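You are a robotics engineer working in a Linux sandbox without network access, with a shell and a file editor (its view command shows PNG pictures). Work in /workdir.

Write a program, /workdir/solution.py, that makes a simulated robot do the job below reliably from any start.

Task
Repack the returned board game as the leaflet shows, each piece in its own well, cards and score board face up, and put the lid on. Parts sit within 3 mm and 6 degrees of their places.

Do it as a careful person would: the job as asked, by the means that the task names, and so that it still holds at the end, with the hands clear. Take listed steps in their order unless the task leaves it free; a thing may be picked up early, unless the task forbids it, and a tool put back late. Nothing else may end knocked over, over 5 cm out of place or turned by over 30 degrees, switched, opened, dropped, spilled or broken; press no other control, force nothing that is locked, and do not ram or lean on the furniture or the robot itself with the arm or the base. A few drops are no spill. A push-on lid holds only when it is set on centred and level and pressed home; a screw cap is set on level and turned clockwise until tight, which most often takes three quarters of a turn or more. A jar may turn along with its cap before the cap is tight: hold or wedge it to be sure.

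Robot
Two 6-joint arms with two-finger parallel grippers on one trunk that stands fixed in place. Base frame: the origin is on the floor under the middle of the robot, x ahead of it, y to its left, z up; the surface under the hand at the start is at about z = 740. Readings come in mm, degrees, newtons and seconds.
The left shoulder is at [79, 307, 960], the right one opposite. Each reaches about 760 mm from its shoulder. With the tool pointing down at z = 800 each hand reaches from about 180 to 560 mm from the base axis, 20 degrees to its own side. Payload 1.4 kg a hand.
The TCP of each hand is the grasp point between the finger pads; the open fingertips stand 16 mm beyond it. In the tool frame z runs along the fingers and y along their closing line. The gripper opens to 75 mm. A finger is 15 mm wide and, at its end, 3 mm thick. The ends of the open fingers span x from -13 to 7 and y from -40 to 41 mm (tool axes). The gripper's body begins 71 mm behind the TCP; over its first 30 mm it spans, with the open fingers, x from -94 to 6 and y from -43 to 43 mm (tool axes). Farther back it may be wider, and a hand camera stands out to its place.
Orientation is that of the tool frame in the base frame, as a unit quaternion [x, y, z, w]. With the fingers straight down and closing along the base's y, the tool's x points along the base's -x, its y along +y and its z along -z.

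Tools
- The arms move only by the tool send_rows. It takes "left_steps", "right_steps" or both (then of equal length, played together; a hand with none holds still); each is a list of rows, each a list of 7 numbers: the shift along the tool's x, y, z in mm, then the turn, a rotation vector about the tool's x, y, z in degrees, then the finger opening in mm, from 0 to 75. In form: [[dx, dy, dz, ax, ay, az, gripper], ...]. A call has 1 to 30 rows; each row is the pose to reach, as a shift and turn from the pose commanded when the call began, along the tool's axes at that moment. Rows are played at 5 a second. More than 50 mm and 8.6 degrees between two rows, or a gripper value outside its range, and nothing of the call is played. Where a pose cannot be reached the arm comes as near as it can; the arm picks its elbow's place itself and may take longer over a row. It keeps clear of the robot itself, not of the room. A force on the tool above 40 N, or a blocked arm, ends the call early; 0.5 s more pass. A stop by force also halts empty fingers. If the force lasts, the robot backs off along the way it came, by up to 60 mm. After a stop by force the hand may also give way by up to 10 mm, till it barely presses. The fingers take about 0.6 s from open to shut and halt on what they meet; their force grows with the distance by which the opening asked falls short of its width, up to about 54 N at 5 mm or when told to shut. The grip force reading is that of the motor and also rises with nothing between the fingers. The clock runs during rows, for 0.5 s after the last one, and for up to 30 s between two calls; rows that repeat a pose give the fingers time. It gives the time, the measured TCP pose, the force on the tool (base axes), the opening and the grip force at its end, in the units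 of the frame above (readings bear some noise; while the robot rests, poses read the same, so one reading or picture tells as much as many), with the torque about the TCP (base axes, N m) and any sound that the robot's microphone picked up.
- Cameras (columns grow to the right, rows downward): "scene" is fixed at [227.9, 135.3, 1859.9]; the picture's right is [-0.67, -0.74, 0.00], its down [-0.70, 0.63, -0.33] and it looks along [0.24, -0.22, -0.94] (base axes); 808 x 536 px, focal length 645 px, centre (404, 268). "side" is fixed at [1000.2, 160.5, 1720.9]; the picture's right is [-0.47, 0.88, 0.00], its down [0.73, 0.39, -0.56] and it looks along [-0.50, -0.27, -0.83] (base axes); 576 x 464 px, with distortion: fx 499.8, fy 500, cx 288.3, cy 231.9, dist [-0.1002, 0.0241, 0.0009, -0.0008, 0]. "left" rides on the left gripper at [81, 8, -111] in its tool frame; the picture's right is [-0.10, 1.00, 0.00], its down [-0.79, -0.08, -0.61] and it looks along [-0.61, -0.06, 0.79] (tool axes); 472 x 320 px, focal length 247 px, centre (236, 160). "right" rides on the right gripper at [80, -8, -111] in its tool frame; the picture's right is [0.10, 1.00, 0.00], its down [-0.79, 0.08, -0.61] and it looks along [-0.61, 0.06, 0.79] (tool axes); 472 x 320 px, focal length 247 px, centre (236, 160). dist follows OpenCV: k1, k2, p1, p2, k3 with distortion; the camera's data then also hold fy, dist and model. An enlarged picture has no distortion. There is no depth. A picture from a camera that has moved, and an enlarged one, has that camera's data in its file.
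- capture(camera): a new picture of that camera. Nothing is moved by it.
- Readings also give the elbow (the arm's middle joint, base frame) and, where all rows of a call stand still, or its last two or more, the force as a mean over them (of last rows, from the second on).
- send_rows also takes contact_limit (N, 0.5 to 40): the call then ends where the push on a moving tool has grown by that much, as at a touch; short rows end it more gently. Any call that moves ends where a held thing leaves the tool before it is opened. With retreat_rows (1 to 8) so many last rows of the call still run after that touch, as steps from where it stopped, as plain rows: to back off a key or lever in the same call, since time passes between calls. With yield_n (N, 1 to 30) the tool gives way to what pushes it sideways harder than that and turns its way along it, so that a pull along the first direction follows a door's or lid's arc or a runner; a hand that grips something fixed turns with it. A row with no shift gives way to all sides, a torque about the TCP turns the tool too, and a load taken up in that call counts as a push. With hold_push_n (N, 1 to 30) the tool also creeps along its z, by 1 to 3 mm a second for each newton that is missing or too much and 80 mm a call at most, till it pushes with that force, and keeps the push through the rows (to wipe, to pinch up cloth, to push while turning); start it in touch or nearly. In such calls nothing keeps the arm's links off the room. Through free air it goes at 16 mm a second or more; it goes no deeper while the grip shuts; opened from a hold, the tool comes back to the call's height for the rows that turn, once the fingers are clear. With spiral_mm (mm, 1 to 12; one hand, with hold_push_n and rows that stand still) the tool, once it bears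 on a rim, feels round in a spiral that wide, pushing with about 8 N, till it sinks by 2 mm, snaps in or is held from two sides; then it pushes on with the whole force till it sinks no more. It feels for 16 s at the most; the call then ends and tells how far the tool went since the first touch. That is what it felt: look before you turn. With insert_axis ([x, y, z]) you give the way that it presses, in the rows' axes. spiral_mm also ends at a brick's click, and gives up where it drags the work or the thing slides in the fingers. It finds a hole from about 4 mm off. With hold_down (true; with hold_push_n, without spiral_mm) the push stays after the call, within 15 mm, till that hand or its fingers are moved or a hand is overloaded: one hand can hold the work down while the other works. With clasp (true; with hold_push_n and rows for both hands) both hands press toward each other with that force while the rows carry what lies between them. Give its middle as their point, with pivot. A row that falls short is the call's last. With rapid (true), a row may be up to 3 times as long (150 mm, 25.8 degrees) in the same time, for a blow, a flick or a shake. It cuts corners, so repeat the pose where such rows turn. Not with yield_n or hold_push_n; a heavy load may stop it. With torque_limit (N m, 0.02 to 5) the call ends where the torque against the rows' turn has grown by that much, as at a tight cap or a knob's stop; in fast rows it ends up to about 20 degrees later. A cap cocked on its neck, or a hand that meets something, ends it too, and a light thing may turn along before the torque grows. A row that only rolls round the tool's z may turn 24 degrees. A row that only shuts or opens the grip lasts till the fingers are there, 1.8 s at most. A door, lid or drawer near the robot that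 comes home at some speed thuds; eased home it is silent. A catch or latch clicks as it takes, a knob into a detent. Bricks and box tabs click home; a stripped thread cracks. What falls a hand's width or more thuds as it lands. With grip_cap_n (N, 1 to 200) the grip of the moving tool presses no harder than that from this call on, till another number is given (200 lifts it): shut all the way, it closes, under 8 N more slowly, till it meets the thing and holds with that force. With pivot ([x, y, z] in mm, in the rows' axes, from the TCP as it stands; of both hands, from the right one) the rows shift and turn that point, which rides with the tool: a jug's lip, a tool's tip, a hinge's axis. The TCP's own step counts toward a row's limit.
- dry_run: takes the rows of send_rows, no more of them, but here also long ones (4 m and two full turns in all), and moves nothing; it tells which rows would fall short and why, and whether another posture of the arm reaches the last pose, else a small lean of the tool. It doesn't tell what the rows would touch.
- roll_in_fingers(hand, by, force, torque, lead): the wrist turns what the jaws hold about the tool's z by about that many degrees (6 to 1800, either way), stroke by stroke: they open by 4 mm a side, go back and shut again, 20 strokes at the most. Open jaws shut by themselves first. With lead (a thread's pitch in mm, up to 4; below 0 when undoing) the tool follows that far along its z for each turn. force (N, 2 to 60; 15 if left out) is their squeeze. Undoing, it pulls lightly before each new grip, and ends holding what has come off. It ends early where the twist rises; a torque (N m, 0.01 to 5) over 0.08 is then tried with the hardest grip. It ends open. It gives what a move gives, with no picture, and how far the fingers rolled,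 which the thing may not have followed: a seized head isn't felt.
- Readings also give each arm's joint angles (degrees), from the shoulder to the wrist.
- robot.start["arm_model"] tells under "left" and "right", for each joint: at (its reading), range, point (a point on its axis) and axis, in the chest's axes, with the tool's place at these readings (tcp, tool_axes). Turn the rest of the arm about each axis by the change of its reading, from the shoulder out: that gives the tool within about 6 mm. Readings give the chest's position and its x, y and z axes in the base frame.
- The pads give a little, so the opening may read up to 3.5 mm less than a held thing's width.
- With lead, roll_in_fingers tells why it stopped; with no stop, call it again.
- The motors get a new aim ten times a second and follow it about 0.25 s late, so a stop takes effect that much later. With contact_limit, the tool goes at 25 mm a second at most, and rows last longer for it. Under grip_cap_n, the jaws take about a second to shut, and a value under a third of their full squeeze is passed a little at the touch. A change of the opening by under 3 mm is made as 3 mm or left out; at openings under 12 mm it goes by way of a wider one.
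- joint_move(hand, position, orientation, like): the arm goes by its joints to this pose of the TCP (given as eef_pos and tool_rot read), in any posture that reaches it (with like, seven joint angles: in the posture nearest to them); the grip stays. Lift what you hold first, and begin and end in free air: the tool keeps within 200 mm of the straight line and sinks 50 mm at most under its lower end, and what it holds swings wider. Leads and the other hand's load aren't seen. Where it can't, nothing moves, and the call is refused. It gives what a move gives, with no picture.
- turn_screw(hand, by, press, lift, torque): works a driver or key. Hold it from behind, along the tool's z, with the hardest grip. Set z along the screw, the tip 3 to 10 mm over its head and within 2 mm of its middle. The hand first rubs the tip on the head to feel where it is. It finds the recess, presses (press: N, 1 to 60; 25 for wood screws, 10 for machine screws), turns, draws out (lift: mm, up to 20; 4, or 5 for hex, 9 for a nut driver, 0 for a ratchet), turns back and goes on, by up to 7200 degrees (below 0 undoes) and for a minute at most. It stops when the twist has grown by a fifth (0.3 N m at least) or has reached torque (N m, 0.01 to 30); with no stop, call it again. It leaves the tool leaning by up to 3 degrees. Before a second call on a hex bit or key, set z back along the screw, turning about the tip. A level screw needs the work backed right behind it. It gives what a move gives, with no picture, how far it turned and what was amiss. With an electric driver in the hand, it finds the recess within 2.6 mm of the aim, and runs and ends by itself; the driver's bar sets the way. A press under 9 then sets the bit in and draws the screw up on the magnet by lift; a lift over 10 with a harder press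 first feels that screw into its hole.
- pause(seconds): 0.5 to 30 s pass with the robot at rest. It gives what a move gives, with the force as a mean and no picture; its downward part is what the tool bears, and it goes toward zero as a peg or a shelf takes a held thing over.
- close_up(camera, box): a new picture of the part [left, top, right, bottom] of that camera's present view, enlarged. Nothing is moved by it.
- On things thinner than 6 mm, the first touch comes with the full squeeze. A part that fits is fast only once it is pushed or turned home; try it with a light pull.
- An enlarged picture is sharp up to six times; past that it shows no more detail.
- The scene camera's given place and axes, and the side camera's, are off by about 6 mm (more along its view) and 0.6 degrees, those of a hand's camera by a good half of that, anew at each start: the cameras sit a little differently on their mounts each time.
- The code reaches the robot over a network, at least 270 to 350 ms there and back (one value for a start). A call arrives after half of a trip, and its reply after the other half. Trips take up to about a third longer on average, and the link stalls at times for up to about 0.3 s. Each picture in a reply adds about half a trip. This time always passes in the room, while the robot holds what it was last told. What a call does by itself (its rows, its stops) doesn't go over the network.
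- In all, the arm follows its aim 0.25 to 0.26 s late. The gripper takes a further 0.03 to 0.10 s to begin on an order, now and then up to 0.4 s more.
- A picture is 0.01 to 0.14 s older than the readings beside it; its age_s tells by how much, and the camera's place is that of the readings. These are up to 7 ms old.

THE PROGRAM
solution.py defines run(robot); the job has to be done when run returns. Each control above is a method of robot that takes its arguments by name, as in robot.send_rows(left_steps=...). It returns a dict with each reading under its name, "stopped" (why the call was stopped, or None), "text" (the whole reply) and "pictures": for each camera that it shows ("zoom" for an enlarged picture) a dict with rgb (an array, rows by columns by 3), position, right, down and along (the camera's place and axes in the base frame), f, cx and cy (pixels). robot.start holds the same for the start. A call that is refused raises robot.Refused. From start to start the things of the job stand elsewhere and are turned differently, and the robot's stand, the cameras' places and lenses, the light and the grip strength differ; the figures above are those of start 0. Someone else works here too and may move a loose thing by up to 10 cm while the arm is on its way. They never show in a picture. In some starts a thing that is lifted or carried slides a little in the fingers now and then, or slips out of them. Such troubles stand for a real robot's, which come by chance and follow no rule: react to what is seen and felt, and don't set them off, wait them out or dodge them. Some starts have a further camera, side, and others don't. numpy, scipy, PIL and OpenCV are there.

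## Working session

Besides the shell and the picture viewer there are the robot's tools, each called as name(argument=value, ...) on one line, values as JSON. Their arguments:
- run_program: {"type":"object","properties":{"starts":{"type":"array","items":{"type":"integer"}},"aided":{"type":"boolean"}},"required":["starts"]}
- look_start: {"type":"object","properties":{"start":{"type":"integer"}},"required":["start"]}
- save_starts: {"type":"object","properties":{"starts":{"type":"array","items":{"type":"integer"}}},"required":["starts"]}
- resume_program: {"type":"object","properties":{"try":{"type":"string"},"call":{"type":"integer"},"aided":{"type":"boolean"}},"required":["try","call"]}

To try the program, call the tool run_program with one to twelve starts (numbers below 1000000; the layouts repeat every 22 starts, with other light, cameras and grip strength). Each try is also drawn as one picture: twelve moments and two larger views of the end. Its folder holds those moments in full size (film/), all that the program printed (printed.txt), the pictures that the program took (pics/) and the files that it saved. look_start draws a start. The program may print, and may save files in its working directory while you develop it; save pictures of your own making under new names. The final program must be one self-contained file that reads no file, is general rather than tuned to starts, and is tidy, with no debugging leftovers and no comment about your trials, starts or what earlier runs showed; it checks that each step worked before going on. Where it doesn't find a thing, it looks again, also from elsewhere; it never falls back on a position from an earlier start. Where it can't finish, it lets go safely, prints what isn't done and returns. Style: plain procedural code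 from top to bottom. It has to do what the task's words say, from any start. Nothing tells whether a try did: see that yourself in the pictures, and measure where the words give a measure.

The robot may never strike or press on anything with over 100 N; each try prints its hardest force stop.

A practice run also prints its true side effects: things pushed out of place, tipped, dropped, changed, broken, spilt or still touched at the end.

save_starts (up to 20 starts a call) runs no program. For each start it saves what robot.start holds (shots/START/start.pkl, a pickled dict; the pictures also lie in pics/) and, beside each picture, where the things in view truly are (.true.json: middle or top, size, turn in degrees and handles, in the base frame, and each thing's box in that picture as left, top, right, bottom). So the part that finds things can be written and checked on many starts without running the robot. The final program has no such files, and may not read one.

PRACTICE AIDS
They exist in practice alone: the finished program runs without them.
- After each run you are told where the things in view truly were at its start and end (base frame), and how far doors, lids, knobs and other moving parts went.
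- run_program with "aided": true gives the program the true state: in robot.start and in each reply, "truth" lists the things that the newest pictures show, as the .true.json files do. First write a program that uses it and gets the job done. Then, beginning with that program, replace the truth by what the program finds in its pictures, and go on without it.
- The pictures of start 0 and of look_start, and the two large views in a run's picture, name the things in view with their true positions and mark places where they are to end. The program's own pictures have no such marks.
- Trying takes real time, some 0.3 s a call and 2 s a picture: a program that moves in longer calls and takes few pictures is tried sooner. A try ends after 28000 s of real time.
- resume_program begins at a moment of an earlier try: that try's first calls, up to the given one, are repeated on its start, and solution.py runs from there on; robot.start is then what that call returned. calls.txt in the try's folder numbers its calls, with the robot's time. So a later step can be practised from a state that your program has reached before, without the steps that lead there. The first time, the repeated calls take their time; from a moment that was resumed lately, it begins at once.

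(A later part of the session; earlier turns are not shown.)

run_program(starts=[31,33,40,24,30,36])

```text
start 31: the program ran to its end; ended at 1165 s after 702 calls; force stops 0; side effects: none; picture: runs/050_start31/film.png
truly, at the start (base frame, mm): blue game box middle [393.0, 31.0, 764.0], turned -175.0 degrees; game pawn middle [366.0, 202.0, 756.0], turned -149.0 degrees; game pawn middle [677.0, -60.0, 756.0], turned 75.0 degrees; game pawn middle [553.0, 308.0, 756.0], turned -80.0 degrees; game pawn middle [510.0, 334.0, 756.0], turned 179.0 degrees; game die middle [613.0, -94.0, 749.0], turned 61.0 degrees; game die middle [550.0, 86.0, 749.0], turned 12.0 degrees; sand timer middle [582.0, 147.0, 775.0], turned -61.0 degrees; token tub middle [648.0, 221.0, 753.0], turned -4.0 degrees; card pack middle [459.0, 257.0, 749.0], turned 21.0 degrees; card pack middle [247.0, 327.0, 749.0], turned 78.0 degrees; score board middle [312.0, -215.0, 746.0], turned 1.0 degrees; picture lid middle [582.0, -299.0, 756.0], turned -102.0 degrees
truly, at the end (base frame, mm): blue game box middle [313.0, -9.0, 764.0], turned -90.0 degrees; game pawn middle [269.0, 77.0, 761.0], turned -178.0 degrees; game pawn middle [269.0, 46.0, 761.0], turned 151.0 degrees; game pawn middle [269.0, 15.0, 761.0], turned -35.0 degrees; game pawn middle [269.0, -15.0, 761.0], turned 44.0 degrees; game die middle [262.0, -54.0, 762.0], turned 179.0 degrees; game die middle [262.0, -89.0, 762.0], turned 0.0 degrees; sand timer middle [295.0, -71.0, 761.0], turned 0.0 degrees; token tub middle [344.0, -87.0, 759.0], turned 12.0 degrees; card pack middle [345.0, 55.0, 763.0], turned -90.0 degrees; card pack middle [345.0, -24.0, 763.0], turned -90.0 degrees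; score board middle [343.0, -8.0, 778.0], turned -90.0 degrees; picture lid middle [314.0, -7.0, 774.0], turned -90.0 degrees
Trouble: the tub is not where it was.
Trouble: the tub is not where it was.
The game is packed and its lid is on.

start 33: the program ran to its end; ended at 1183 s after 679 calls; force stops 0; side effects: none; picture: runs/050_start33/film.png
truly, at the start (base frame, mm): blue game box middle [519.0, 119.0, 764.0], turned 2.0 degrees; game pawn middle [366.0, 105.0, 756.0], turned 101.0 degrees; game pawn middle [590.0, 290.0, 756.0], turned -174.0 degrees; game pawn middle [364.0, 143.0, 756.0], turned -118.0 degrees; game pawn middle [507.0, 432.0, 756.0], turned -82.0 degrees; game die middle [524.0, -22.0, 749.0], turned -171.0 degrees; game die middle [464.0, 2.0, 749.0], turned -99.0 degrees; sand timer middle [663.0, 184.0, 775.0], turned 65.0 degrees; token tub middle [390.0, 310.0, 753.0], turned 86.0 degrees; card pack middle [650.0, 384.0, 749.0], turned 179.0 degrees; card pack middle [691.0, 298.0, 749.0], turned 170.0 degrees; score board middle [460.0, -99.0, 746.0], turned -166.0 degrees; picture lid middle [588.0, -320.0, 756.0], turned -93.0 degrees
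truly, at the end (base frame, mm): blue game box middle [318.0, 41.0, 764.0], turned -91.0 degrees; game pawn middle [277.0, 127.0, 761.0], turned -36.0 degrees; game pawn middle [276.0, 96.0, 761.0], turned -117.0 degrees; game pawn middle [275.0, 65.0, 761.0], turned -45.0 degrees; game pawn middle [274.0, 35.0, 761.0], turned 128.0 degrees; game die middle [267.0, -4.0, 762.0], turned -92.0 degrees; game die middle [266.0, -40.0, 762.0], turned 179.0 degrees; sand timer middle [301.0, -21.0, 761.0], turned 179.0 degrees; token tub middle [347.0, -37.0, 759.0], turned 10.0 degrees; card pack middle [351.0, 104.0, 763.0], turned 89.0 degrees; card pack middle [349.0, 27.0, 763.0], turned -91.0 degrees; score board middle [349.0, 41.0, 778.0], turned -91.0 degrees; picture lid middle [319.0, 41.0, 774.0], turned -91.0 degrees
Trouble: a move ended early: stopped in row 1 (right hand): the held thing left the tool; the commanded pose is now the measured one.
The game is packed and its lid is on.

start 40: the program ran to its end; ended at 1293 s after 799 calls; force stops 0; side effects: none; picture: runs/050_start40/film.png
truly, at the start (base frame, mm): blue game box middle [413.0, -59.0, 764.0], turned 11.0 degrees; game pawn middle [515.0, 105.0, 756.0], turned 36.0 degrees; game pawn middle [640.0, 43.0, 756.0], turned -170.0 degrees; game pawn middle [314.0, 286.0, 756.0], turned 8.0 degrees; game pawn middle [532.0, 294.0, 756.0], turned 124.0 degrees; game die middle [387.0, 75.0, 749.0], turned 54.0 degrees; game die middle [575.0, 146.0, 749.0], turned 41.0 degrees; sand timer middle [479.0, 172.0, 775.0], turned -115.0 degrees; token tub middle [491.0, 373.0, 753.0], turned -122.0 degrees; card pack middle [389.0, 200.0, 749.0], turned -171.0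 degrees; card pack middle [653.0, 286.0, 749.0], turned 153.0 degrees; score board middle [363.0, -389.0, 746.0], turned 156.0 degrees; picture lid middle [572.0, -299.0, 756.0], turned -86.0 degrees
truly, at the end (base frame, mm): blue game box middle [316.0, -91.0, 764.0], turned -90.0 degrees; game pawn middle [273.0, -6.0, 761.0], turned -98.0 degrees; game pawn middle [273.0, -37.0, 761.0], turned 116.0 degrees; game pawn middle [272.0, -68.0, 761.0], turned -65.0 degrees; game pawn middle [273.0, -99.0, 761.0], turned -10.0 degrees; game die middle [265.0, -136.0, 762.0], turned 1.0 degrees; game die middle [265.0, -172.0, 762.0], turned 0.0 degrees; sand timer middle [300.0, -152.0, 761.0], turned 180.0 degrees; token tub middle [347.0, -171.0, 759.0], turned 119.0 degrees; card pack middle [347.0, -28.0, 763.0], turned 90.0 degrees; card pack middle [347.0, -105.0, 763.0], turned 90.0 degrees; score board middle [347.0, -91.0, 778.0], turned -90.0 degrees; picture lid middle [317.0, -91.0, 774.0], turned -90.0 degrees
Trouble: the score board is not seen in the fingers.
Trouble: a move ended early: stopped in row 1 (right hand): the held thing left the tool; the commanded pose is now the measured one.
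Trouble: no hand can grip the tub.
Trouble: the timer has not settled in its well.
Trouble: the timer is no longer in its well.
The game is packed and its lid is on.

start 24: the program ran to its end; ended at 1193 s after 744 calls; force stops 0; side effects: none; picture: runs/050_start24/film.png
truly, at the start (base frame, mm): blue game box middle [590.0, -19.0, 764.0], turned 9.0 degrees; game pawn middle [365.0, -33.0, 756.0], turned -90.0 degrees; game pawn middle [364.0, 92.0, 756.0], turned -20.0 degrees; game pawn middle [487.0, 165.0, 756.0], turned -88.0 degrees; game pawn middle [548.0, 345.0, 756.0], turned -122.0 degrees; game die middle [367.0, 153.0, 749.0], turned 139.0 degrees; game die middle [601.0, 190.0, 749.0], turned -24.0 degrees; sand timer middle [640.0, 141.0, 775.0], turned 146.0 degrees; token tub middle [403.0, -158.0, 753.0], turned 50.0 degrees; card pack middle [585.0, 291.0, 749.0], turned -2.0 degrees; card pack middle [283.0, 330.0, 749.0], turned 130.0 degrees; score board middle [360.0, -309.0, 746.0], turned 91.0 degrees; picture lid middle [577.0, -255.0, 756.0], turned -77.0 degrees
truly, at the end (base frame, mm): blue game box middle [308.0, 0.0, 764.0], turned -87.0 degrees; game pawn middle [261.0, 84.0, 761.0], turned 137.0 degrees; game pawn middle [264.0, 22.0, 761.0], turned 153.0 degrees; game pawn middle [265.0, -9.0, 761.0], turned -78.0 degrees; game die middle [260.0, -47.0, 762.0], turned 92.0 degrees; game die middle [261.0, -84.0, 762.0], turned 2.0 degrees; sand timer middle [294.0, -62.0, 761.0], turned 2.0 degrees; token tub middle [342.0, -77.0, 759.0], turned 113.0 degrees; card pack middle [337.0, 65.0, 763.0], turned -87.0 degrees; card pack middle [340.0, -13.0, 763.0], turned 92.0 degrees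; score board middle [339.0, 2.0, 778.0], turned -87.0 degrees; picture lid middle [308.0, 0.0, 774.0], turned -87.0 degrees
Trouble: the green pawn is not where it was.
Trouble: the orange cards is not held so that it can go into its well.
Trouble: the timer has not settled in its well.
The game is packed and its lid is on.

start 30: the program ran to its end; ended at 1165 s after 682 calls; force stops 0; side effects: none; picture: runs/050_start30/film.png
truly, at the start (base frame, mm): blue game box middle [445.0, -60.0, 764.0], turned 97.0 degrees; game pawn middle [583.0, 184.0, 756.0], turned 167.0 degrees; game pawn middle [692.0, -50.0, 756.0], turned 78.0 degrees; game pawn middle [321.0, 244.0, 756.0], turned 61.0 degrees; game pawn middle [550.0, 344.0, 756.0], turned -32.0 degrees; game die middle [561.0, 35.0, 749.0], turned 148.0 degrees; game die middle [499.0, 180.0, 749.0], turned 27.0 degrees; sand timer middle [288.0, -34.0, 775.0], turned -89.0 degrees; token tub middle [601.0, 96.0, 753.0], turned 121.0 degrees; card pack middle [395.0, 154.0, 749.0], turned 148.0 degrees; card pack middle [659.0, 224.0, 749.0], turned -31.0 degrees; score board middle [337.0, -287.0, 746.0], turned -136.0 degrees; picture lid middle [564.0, -336.0, 756.0], turned -72.0 degrees
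truly, at the end (base frame, mm): blue game box middle [324.0, -8.0, 764.0], turned -90.0 degrees; game pawn middle [281.0, 78.0, 761.0], turned 2.0 degrees; game pawn middle [281.0, 48.0, 761.0], turned 136.0 degrees; game pawn middle [280.0, 16.0, 761.0], turned -15.0 degrees; game pawn middle [280.0, -15.0, 761.0], turned 179.0 degrees; game die middle [273.0, -53.0, 762.0], turned 0.0 degrees; game die middle [272.0, -88.0, 762.0], turned 0.0 degrees; sand timer middle [306.0, -70.0, 761.0], turned -1.0 degrees; token tub middle [356.0, -86.0, 759.0], turned 165.0 degrees; card pack middle [357.0, 56.0, 763.0], turned 90.0 degrees; card pack middle [355.0, -22.0, 763.0], turned -90.0 degrees; score board middle [355.0, -7.0, 778.0], turned -91.0 degrees; picture lid middle [325.0, -8.0, 774.0], turned -91.0 degrees
The game is packed and its lid is on.

start 36: the program ran to its end; ended at 1179 s after 666 calls; force stops 0; side effects: none; picture: runs/050_start36/film.png
truly, at the start (base frame, mm): blue game box middle [589.0, 152.0, 764.0], turned 100.0 degrees; game pawn middle [673.0, 381.0, 756.0], turned -62.0 degrees; game pawn middle [456.0, 195.0, 756.0], turned 31.0 degrees; game pawn middle [373.0, 148.0, 756.0], turned -9.0 degrees; game pawn middle [582.0, 348.0, 756.0], turned -162.0 degrees; game die middle [446.0, 537.0, 749.0], turned 12.0 degrees; game die middle [398.0, 268.0, 749.0], turned -174.0 degrees; sand timer middle [483.0, 359.0, 775.0], turned -108.0 degrees; token tub middle [464.0, 412.0, 753.0], turned 169.0 degrees; card pack middle [404.0, 79.0, 749.0], turned -110.0 degrees; card pack middle [297.0, 512.0, 749.0], turned 40.0 degrees; score board middle [290.0, -63.0, 746.0], turned -75.0 degrees; picture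 lid middle [562.0, -167.0, 756.0], turned -83.0 degrees
truly, at the end (base frame, mm): blue game box middle [311.0, -1.0, 764.0], turned -91.0 degrees; game pawn middle [269.0, 86.0, 761.0], turned 100.0 degrees; game pawn middle [268.0, 55.0, 761.0], turned -135.0 degrees; game pawn middle [269.0, 24.0, 761.0], turned 64.0 degrees; game pawn middle [267.0, -7.0, 761.0], turned -103.0 degrees; game die middle [260.0, -82.0, 762.0], turned -91.0 degrees; game die middle [260.0, -46.0, 762.0], turned 89.0 degrees; sand timer middle [292.0, -62.0, 761.0], turned -1.0 degrees; token tub middle [340.0, -79.0, 759.0], turned -41.0 degrees; card pack middle [343.0, 63.0, 763.0], turned -91.0 degrees; card pack middle [342.0, -14.0, 763.0], turned -91.0 degrees; score board middle [343.0, -1.0, 778.0], turned -91.0 degrees; picture lid middle [312.0, -1.0, 774.0], turned -91.0 degrees
The game is packed and its lid is on.
```

View /workdir/runs/050_start24/film.png

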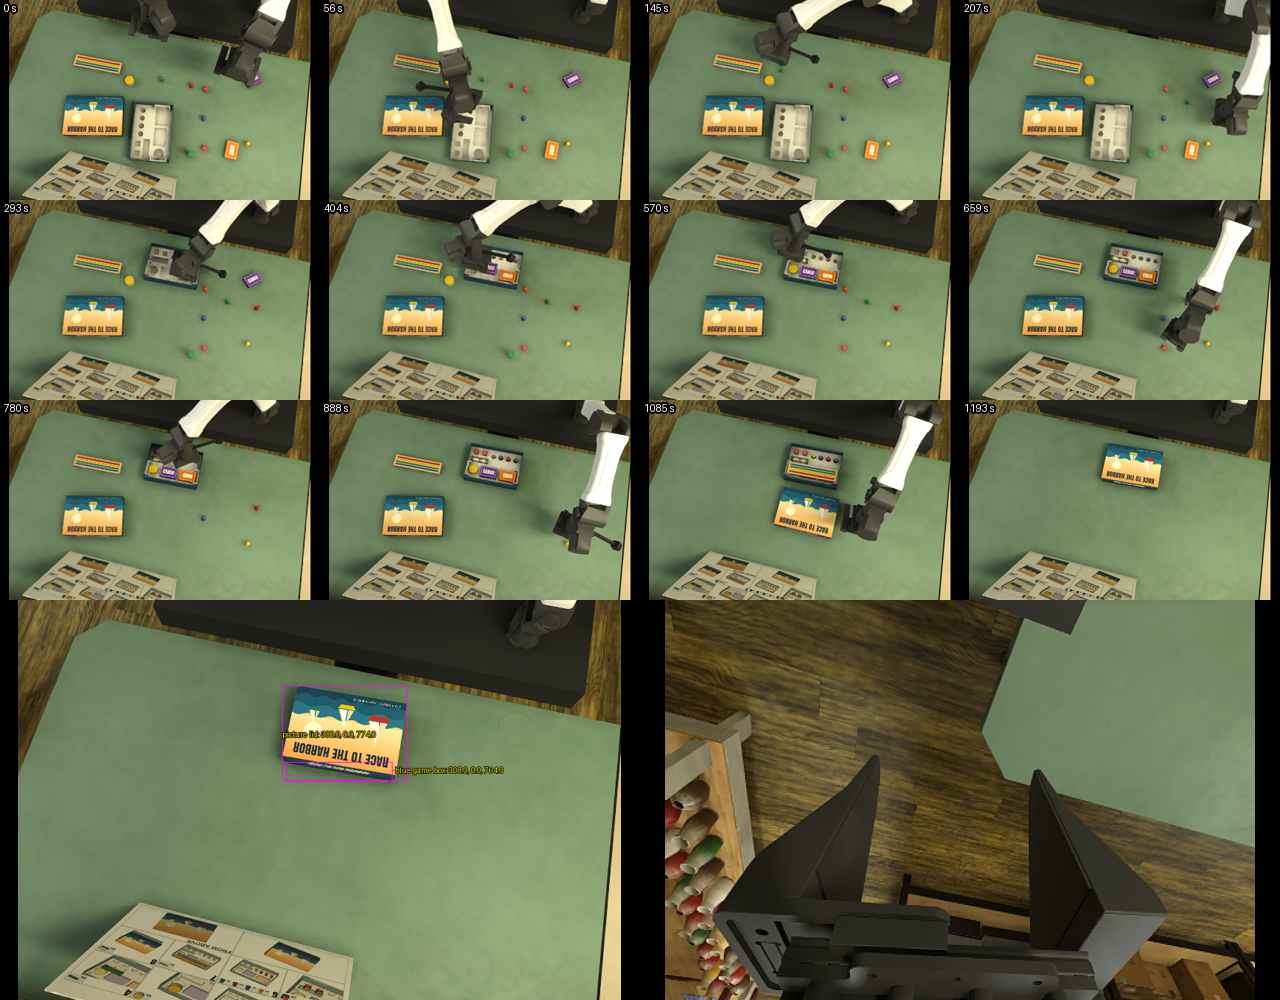

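```bash
cd /workdir && cat dev/log.sh && sh dev/log.sh 50_40 | cut -c1-170 | grep -n -i "trouble\|== state\|timer" | head -80
```

```text
# usage: log.sh run[_start] [grep -v pattern]
r=${1%%_*}; s=${1#*_}; [ "$s" = "$1" ] && s='*'
f=$(ls -d /workdir/runs/$(printf %03d $r)_start$s | head -1)/log.txt
sed -n '/^leaflet\|^== state/,$p' $f | grep -v '^search\|^    [a-z]\|^left off\|^right off\|^leaflet' | grep -v "${2:-@@@}" | sed 's/  */ /g; s/\[ /[/g; s/ \]/]/g; s/\([0-9]\.[0-9][0-9]\)[0-9]*/\1/g' | cut -c1-150
1:== state 62
10:== state 76
12: there timer 0.6
13: fit 46 scene timer f4395 n154 share 0.82 step [-0.76 -0.2 0.68] [0.31 -0.15 0.03] chi 1.7 
38:== state 102
41: there timer 0.87
42: fit 63 scene timer f4392 n182 share 0.83 step [-0.02 -0. -0.] [0.05 -0.06 -0.01] chi 0.8 
57:== state 122
59: there timer 0.87
60: fit 72 scene timer f4392 n182 share 0.84 step [-0. 0.01 -0.03] [0.03 -0.03 -0.] chi 0.5 
91:== state 155
95: there timer 0.87
96: fit 92 scene timer f4392 n182 share 0.84 step [-0. 0.02 -0.05] [0.03 -0.01 -0.] chi 0.4 
106:TROUBLE the score board is not seen in the fingers t=306/129
108:TROUBLE a move ended early: stopped in row 1 (right hand): the held thing left the tool; the commanded pose is now the measured one t=308/131
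109: there timer 0.87
110: fit 98 scene timer f4392 n182 share 0.84 step [0.01 0.02 -0.06] [0.02 -0.01 -0.] chi 0.3 
112:== state 179
116: there timer 0.87
117: fit 100 scene timer f4392 n182 share 0.84 step [0.01 0.02 -0.05] [0.02 -0.01 -0.] chi 0.3 
133:== state 200
136:TROUBLE no hand can grip the tub t=355/149
137: there timer 0.87
138: fit 109 scene timer f4392 n182 share 0.83 step [0.01 0.02 -0.07] [0.01 -0.01 -0.] chi 0.2 
143:== state 218
146: there timer 0.87
147: fit 111 scene timer f4392 n182 share 0.83 step [0.02 0.01 -0.06] [0.01 -0.02 -0.] chi 0.3 
190:== state 279
191:PACK timer inf None None t=486/205
192:STAGE timer 2.4 left [410. 240. 751.] t=486/210
193: there timer 0.47
194: fit 140 scene timer f4392 n182 share 0.78 step [0.03 0.06 -0.02] [-0.02 -0.01 -0.] chi 0.7 
195: again timer [0.54, 0.71] [0.6, 0.6, 0.6]
196: fit 141 left timer f461 n92 share 0.60 step [-0.19 0.17 -1.2] [0.02 0.07 -0.04] chi 1.5 
197: fit 142 left timer f522 n165 share 0.76 step [-0.19 -2.11 -1.14] [0.14 -0. -0.1] chi 2.1 
198: fit 143 left timer f466 n122 share 0.88 step [0.67 3.05 1.54] [-0.16 -0.05 0.23] chi 3.8 
201: fit 144 left timer f412 n91 share 0.73 step [0.26 1.91 1.09] [-0.59 1.15 -0.01] chi 1.9 
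203: fit 145 left timer f412 n90 share 0.76 step [0.2 1.23 0.9] [-0.39 1.12 -0.01] chi 2.0 
204: fit 146 left timer f409 n90 share 0.98 step [0.09 -0.07 0.25] [1.15 -0.03 -0.35] chi 0.6 
206: fit 147 left timer f409 n90 share 0.98 step [0.02 -0.08 0.1] [0.68 -0.02 -0.22] chi 1.1 
208: fit 148 left timer f453 n127 share 0.87 step [7.03 -0.22 0.] [-0.05 -0.15 -2.04] chi 3.0 
209:== state 308
210:PACK timer 1.0 left 20.0 t=542/227
211: again timer [0.8, 0.71] [0.86, 0.86, 0.86]
212: fit 149 left timer f488 n155 share 0.86 step [2.1 -2.45 -0.42] [0.46 -0.02 -0.12] chi 2.8 
213: fit 150 left timer f592 n188 share 0.77 step [0.66 1.43 0.33] [0.19 -0.08 0.09] chi 1.8 
214: fit 151 left timer f579 n187 share 0.83 step [0.78 0.85 0.35] [0.1 -0.11 0.06] chi 1.6 
217: fit 152 left timer f496 n171 share 0.91 step [0.17 1.75 0.14] [0.71 -0.03 -0.5] chi 0.9 
219: fit 153 left timer f496 n172 share 0.91 step [0.14 1.44 -0.12] [0.55 -0.02 -0.49] chi 1.5 
220: fit 154 left timer f492 n177 share 0.76 step [-0.56 -1.23 -2.58] [2.42 -0.01 -0.71] chi 2.5 
223: fit 155 left timer f508 n173 share 0.82 step [0.01 -0.34 -0.39] [0.09 -0.01 0.08] chi 0.2 
225: fit 156 left timer f508 n174 share 0.81 step [0.02 -0.2 -0.25] [0.1 -0.01 0.06] chi 0.5 
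226: fit 157 left timer f509 n172 share 0.83 step [0.68 -0.3 -0.37] [0.06 -0.03 1.38] chi 2.9 
228: fit 158 left timer f509 n173 share 0.85 step [0.06 0.01 -0.06] [0.08 -0. 0.19] chi 0.9 
231: fit 161 left timer f431 n174 share 0.77 step [0.13 0.07 -0.] [0.19 -0.01 0.31] chi 1.5 
234: fit 163 left timer f431 n175 share 0.79 step [0.11 -0.06 -0.04] [-0.03 -0. 0.01] chi 0.7 
237: fit 165 left timer f431 n175 share 0.82 step [0.03 -0. -0.02] [-0.01 -0. 0.04] chi 0.2 
240: fit 167 left timer f431 n165 share 0.84 step [0.07 -0.06 -0.05] [0.07 -0. -0.06] chi 0.6 
243: fit 169 left timer f432 n176 share 0.75 step [-0.05 0.06 0.05] [-0.01 -0. 0.12] chi 0.7 
246: fit 171 left timer f431 n176 share 0.81 step [0.01 -0.02 -0.01] [-0.05 0. 0.01] chi 0.1 
249: fit 173 left timer f431 n177 share 0.72 step [0.04 -0. -0.03] [0.04 -0. -0.08] chi 0.5 
252: fit 175 left timer f431 n150 share 0.81 step [0.02 -0.09 -0.04] [-0.02 -0. 0.01] chi 0.2 
255: fit 177 left timer f432 n176 share 0.77 step [-0.01 -0.01 -0.] [-0.06 -0. 0.06] chi 0.3 
258: fit 179 left timer f432 n176 share 0.83 step [-0.02 0.02 0.05] [-0.01 -0. 0.06] chi 0.3 
261: fit 181 left timer f431 n177 share 0.74 step [-0.02 0.08 0.01] [0.1 -0. 0.05] chi 0.3 
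264: fit 183 left timer f431 n162 share 0.81 step [0.06 -0.08 -0.05] [-0. -0. -0.14] chi 0.8 
267: fit 185 left timer f432 n176 share 0.86 step [-0.02 0. -0.02] [-0.05 -0. 0.02] chi 0.2 
270: fit 187 left timer f432 n176 share 0.84 step [-0.02 0. 0.03] [-0.02 -0. 0.09] chi 0.4 
273: fit 189 left timer f432 n177 share 0.74 step [-0.04 0.1 0.08] [0.02 -0. 0.09] chi 0.5 
276: fit 191 left timer f431 n147 share 0.78 step [0.01 -0.14 -0.1] [0.07 -0. -0.09] chi 0.5 
281: fit 195 left timer f509 n121 share 0.58 step [-1.37 -2.86 0.5] [0.73 0.01 -1.59] chi 3.0 REJECT
282:SEAT timer False 0.58 [0. 0. -0.] t=672/275
283:TROUBLE the timer has not settled in its well t=672/275
286: fit 198 right timer f610 n102 share 0.67 step [-1.8 -1.83 0.67] [-1.68 -0.01 -2.44] chi 3.1 
287:SEAT timer True 0.67 [1.79 -1.79 0.61] t=696/286
288:== state 416
314:== state 448
346:== state 487
378:== state 520
395:== state 542
```

```bash
cd /workdir && sh dev/log.sh 50_40 | sed -n '225,290p' | grep -v "^ fit.*left box" ; sh dev/log.sh 50_40 | grep -n "TROUBLE\|SEAT\|PACK\|STAGE\|DRAG" | tail -32
```

```text
 fit 156 left timer f508 n174 share 0.81 step [0.02 -0.2 -0.25] [0.1 -0.01 0.06] chi 0.5 
 fit 157 left timer f509 n172 share 0.83 step [0.68 -0.3 -0.37] [0.06 -0.03 1.38] chi 2.9 
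 slide? 0.85 0.83 147 142 [-0.14 0.64 0.48 -0.56 0.09 -1.24] 4.9
 fit 158 left timer f509 n173 share 0.85 step [0.06 0.01 -0.06] [0.08 -0. 0.19] chi 0.9 
 fit 161 left timer f431 n174 share 0.77 step [0.13 0.07 -0.] [0.19 -0.01 0.31] chi 1.5 
 look [-0.93 -0.43 -1.16] [4.34 -1.43 5.24] [-2.3 1.9 1.9]
 fit 163 left timer f431 n175 share 0.79 step [0.11 -0.06 -0.04] [-0.03 -0. 0.01] chi 0.7 
 look [-1.23 -0.61 -1.84] [2.49 -3.24 3.27] [1.3 -2.4 -0.2]
 fit 165 left timer f431 n175 share 0.82 step [0.03 -0. -0.02] [-0.01 -0. 0.04] chi 0.2 
 look [-1.27 -0.28 -1.6] [4.5 -3.41 4.52] [1.1 -1.1 1.7]
 fit 167 left timer f431 n165 share 0.84 step [0.07 -0.06 -0.05] [0.07 -0. -0.06] chi 0.6 
 look [-1.24 -0.37 -2.34] [4.44 -2.13 -2.17] [-4.8 7.1 1.8]
 fit 169 left timer f432 n176 share 0.75 step [-0.05 0.06 0.05] [-0.01 -0. 0.12] chi 0.7 
 look [-1.76 -0.53 -1.38] [1.5 -1.19 2.52] [-1.7 5.7 -1.5]
 fit 171 left timer f431 n176 share 0.81 step [0.01 -0.02 -0.01] [-0.05 0. 0.01] chi 0.1 
 look [-0.25 -0.76 -2.38] [0.59 -4.72 2.7] [3.5 -8.8 -2.9]
 fit 173 left timer f431 n177 share 0.72 step [0.04 -0. -0.03] [0.04 -0. -0.08] chi 0.5 
 look [-0.71 -0.6 -1.73] [-0.61 -1.67 -1.04] [-1.8 2.4 -2.4]
 fit 175 left timer f431 n150 share 0.81 step [0.02 -0.09 -0.04] [-0.02 -0. 0.01] chi 0.2 
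 look [-0.46 -0.62 -2.33] [3.13 -4.4 -2.45] [-1.9 3.6 1.3]
 fit 177 left timer f432 n176 share 0.77 step [-0.01 -0.01 -0.] [-0.06 -0. 0.06] chi 0.3 
 look [-0.47 -0.55 -1.63] [1.08 -0.88 4.61] [-0.2 1.8 0.3]
 fit 179 left timer f432 n176 share 0.83 step [-0.02 0.02 0.05] [-0.01 -0. 0.06] chi 0.3 
 look [-0.66 -0.82 -0.99] [2.97 -3.47 4.15] [-6.2 7.9 1.1]
 fit 181 left timer f431 n177 share 0.74 step [-0.02 0.08 0.01] [0.1 -0. 0.05] chi 0.3 
 look [-1.15 -0.64 -1.92] [1.38 -1.81 3.16] [-1.5 4.6 -1.]
 fit 183 left timer f431 n162 share 0.81 step [0.06 -0.08 -0.05] [-0. -0. -0.14] chi 0.8 
 look [-0.78 -0.76 -2.79] [4.22 -1.91 -2.03] [0.1 1.8 2.]
 fit 185 left timer f432 n176 share 0.86 step [-0.02 0. -0.02] [-0.05 -0. 0.02] chi 0.2 
 look [-1.26 -0.69 -1.72] [2.42 -2.18 1.84] [1.6 -4.3 0.6]
 fit 187 left timer f432 n176 share 0.84 step [-0.02 0. 0.03] [-0.02 -0. 0.09] chi 0.4 
 look [-1.63 -0.97 -1.11] [4.32 -3.69 4.55] [-5.4 7.8 1.4]
 fit 189 left timer f432 n177 share 0.74 step [-0.04 0.1 0.08] [0.02 -0. 0.09] chi 0.5 
 look [-0.26 -0.21 -0.74] [3.33 -1.52 5.] [-3.3 4.7 2.5]
 fit 191 left timer f431 n147 share 0.78 step [0.01 -0.14 -0.1] [0.07 -0. -0.09] chi 0.5 
 look [-0.32 -1.37 -1.15] [3.66 -3.45 -3.17] [-4.4 7.9 1.4]
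 fit 195 left timer f509 n121 share 0.58 step [-1.37 -2.86 0.5] [0.73 0.01 -1.59] chi 3.0 REJECT
SEAT timer False 0.58 [0. 0. -0.] t=672/275
TROUBLE the timer has not settled in its well t=672/275
 fit 196 right box f247 n295 share 0.82 step [-1.78 0.87 -0.35] [0.23 0.22 -0.57] chi 3.7 
 fit 197 right box f610 n196 share 0.85 step [0.12 -0.03 -0.07] [-0.01 -0.24 -0.14] chi 1.8 
 fit 198 right timer f610 n102 share 0.67 step [-1.8 -1.83 0.67] [-1.68 -0.01 -2.44] chi 3.1 
SEAT timer True 0.67 [1.79 -1.79 0.61] t=696/286
== state 416
PACK first die 0.7 left 0.0 t=696/287
 again first die [0.8, 0.78] [0.98, 0.98, 0.98]
451:PACK yellow pawn 0.0 left 0.0 t=972/386
475:SEAT yellow pawn True 0.88 [1.31 1.22 0.27] t=1022/404
480:SEAT orange cards True 0.9 [0.13 0.54 0.49] t=1029/407
483:SEAT purple cards True 0.95 [-0.29 -0.19 0.13] t=1029/407
486:SEAT tub True 0.95 [1.49 -0.01 0.45] t=1029/408
489:SEAT timer False 0.47 [0. 0. -0.] t=1029/408
492:SEAT first die True 0.99 [0.17 -0.45 0.1] t=1029/408
495:SEAT second die True 0.9 [-0.26 -0.1 -0.14] t=1029/409
498:SEAT green pawn True 0.89 [-0.48 -0.29 0.01] t=1029/409
501:SEAT red pawn True 0.88 [-0.37 -0.13 -0.11] t=1029/410
504:SEAT blue pawn True 1.0 [-0.36 -0.63 -0.11] t=1029/410
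506:SEAT yellow pawn False 0.0 [-0. 0. 0.] t=1029/410
510:SEAT timer False 0.52 [0. 0. -0.] t=1040/412
513:SEAT yellow pawn True 0.9 [0.25 1.53 0.45] t=1040/413
517:SEAT timer False 0.63 [2.38 -1.54 2.67] t=1049/418
518:TROUBLE the timer is no longer in its well t=1049/418
522:SEAT timer True 0.76 [0.94 -1.47 0.52] t=1073/430
527:SEAT orange cards True 0.8 [0.18 0.57 0.56] t=1080/432
530:SEAT purple cards True 0.96 [-0.07 -0.13 -0.13] t=1080/433
533:SEAT tub True 0.88 [1.78 0.21 0.1] t=1080/433
536:SEAT timer True 0.91 [2.4 -0.41 0.11] t=1080/434
539:SEAT first die True 0.99 [0.25 -0.39 0.1] t=1080/434
542:SEAT second die True 0.99 [0.02 -0.05 -0.07] t=1080/435
545:SEAT green pawn True 0.86 [-0.56 -0.16 0.06] t=1080/435
548:SEAT red pawn True 0.82 [-0.24 0.04 -0.11] t=1080/436
551:SEAT blue pawn True 1.0 [-0.34 -0.52 -0.13] t=1080/436
553:SEAT yellow pawn False 0.0 [0. 0. 0.] t=1080/437
557:SEAT yellow pawn True 0.95 [1.48 1.41 0.59] t=1090/438
558:PACK score board 0.8 right 10.0 t=1090/439
586:SEAT score board True 0.99 [-0.05 0.22 0.36] t=1131/457
593:DRAG lid right 50 [570.28 -293.94] [490. -20.] -90 [-1.78 -3.08 32.9] 60 34.0 t=1140/463
599:DRAGGED True [501.64 -29.26] -90 t=1174/474
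```

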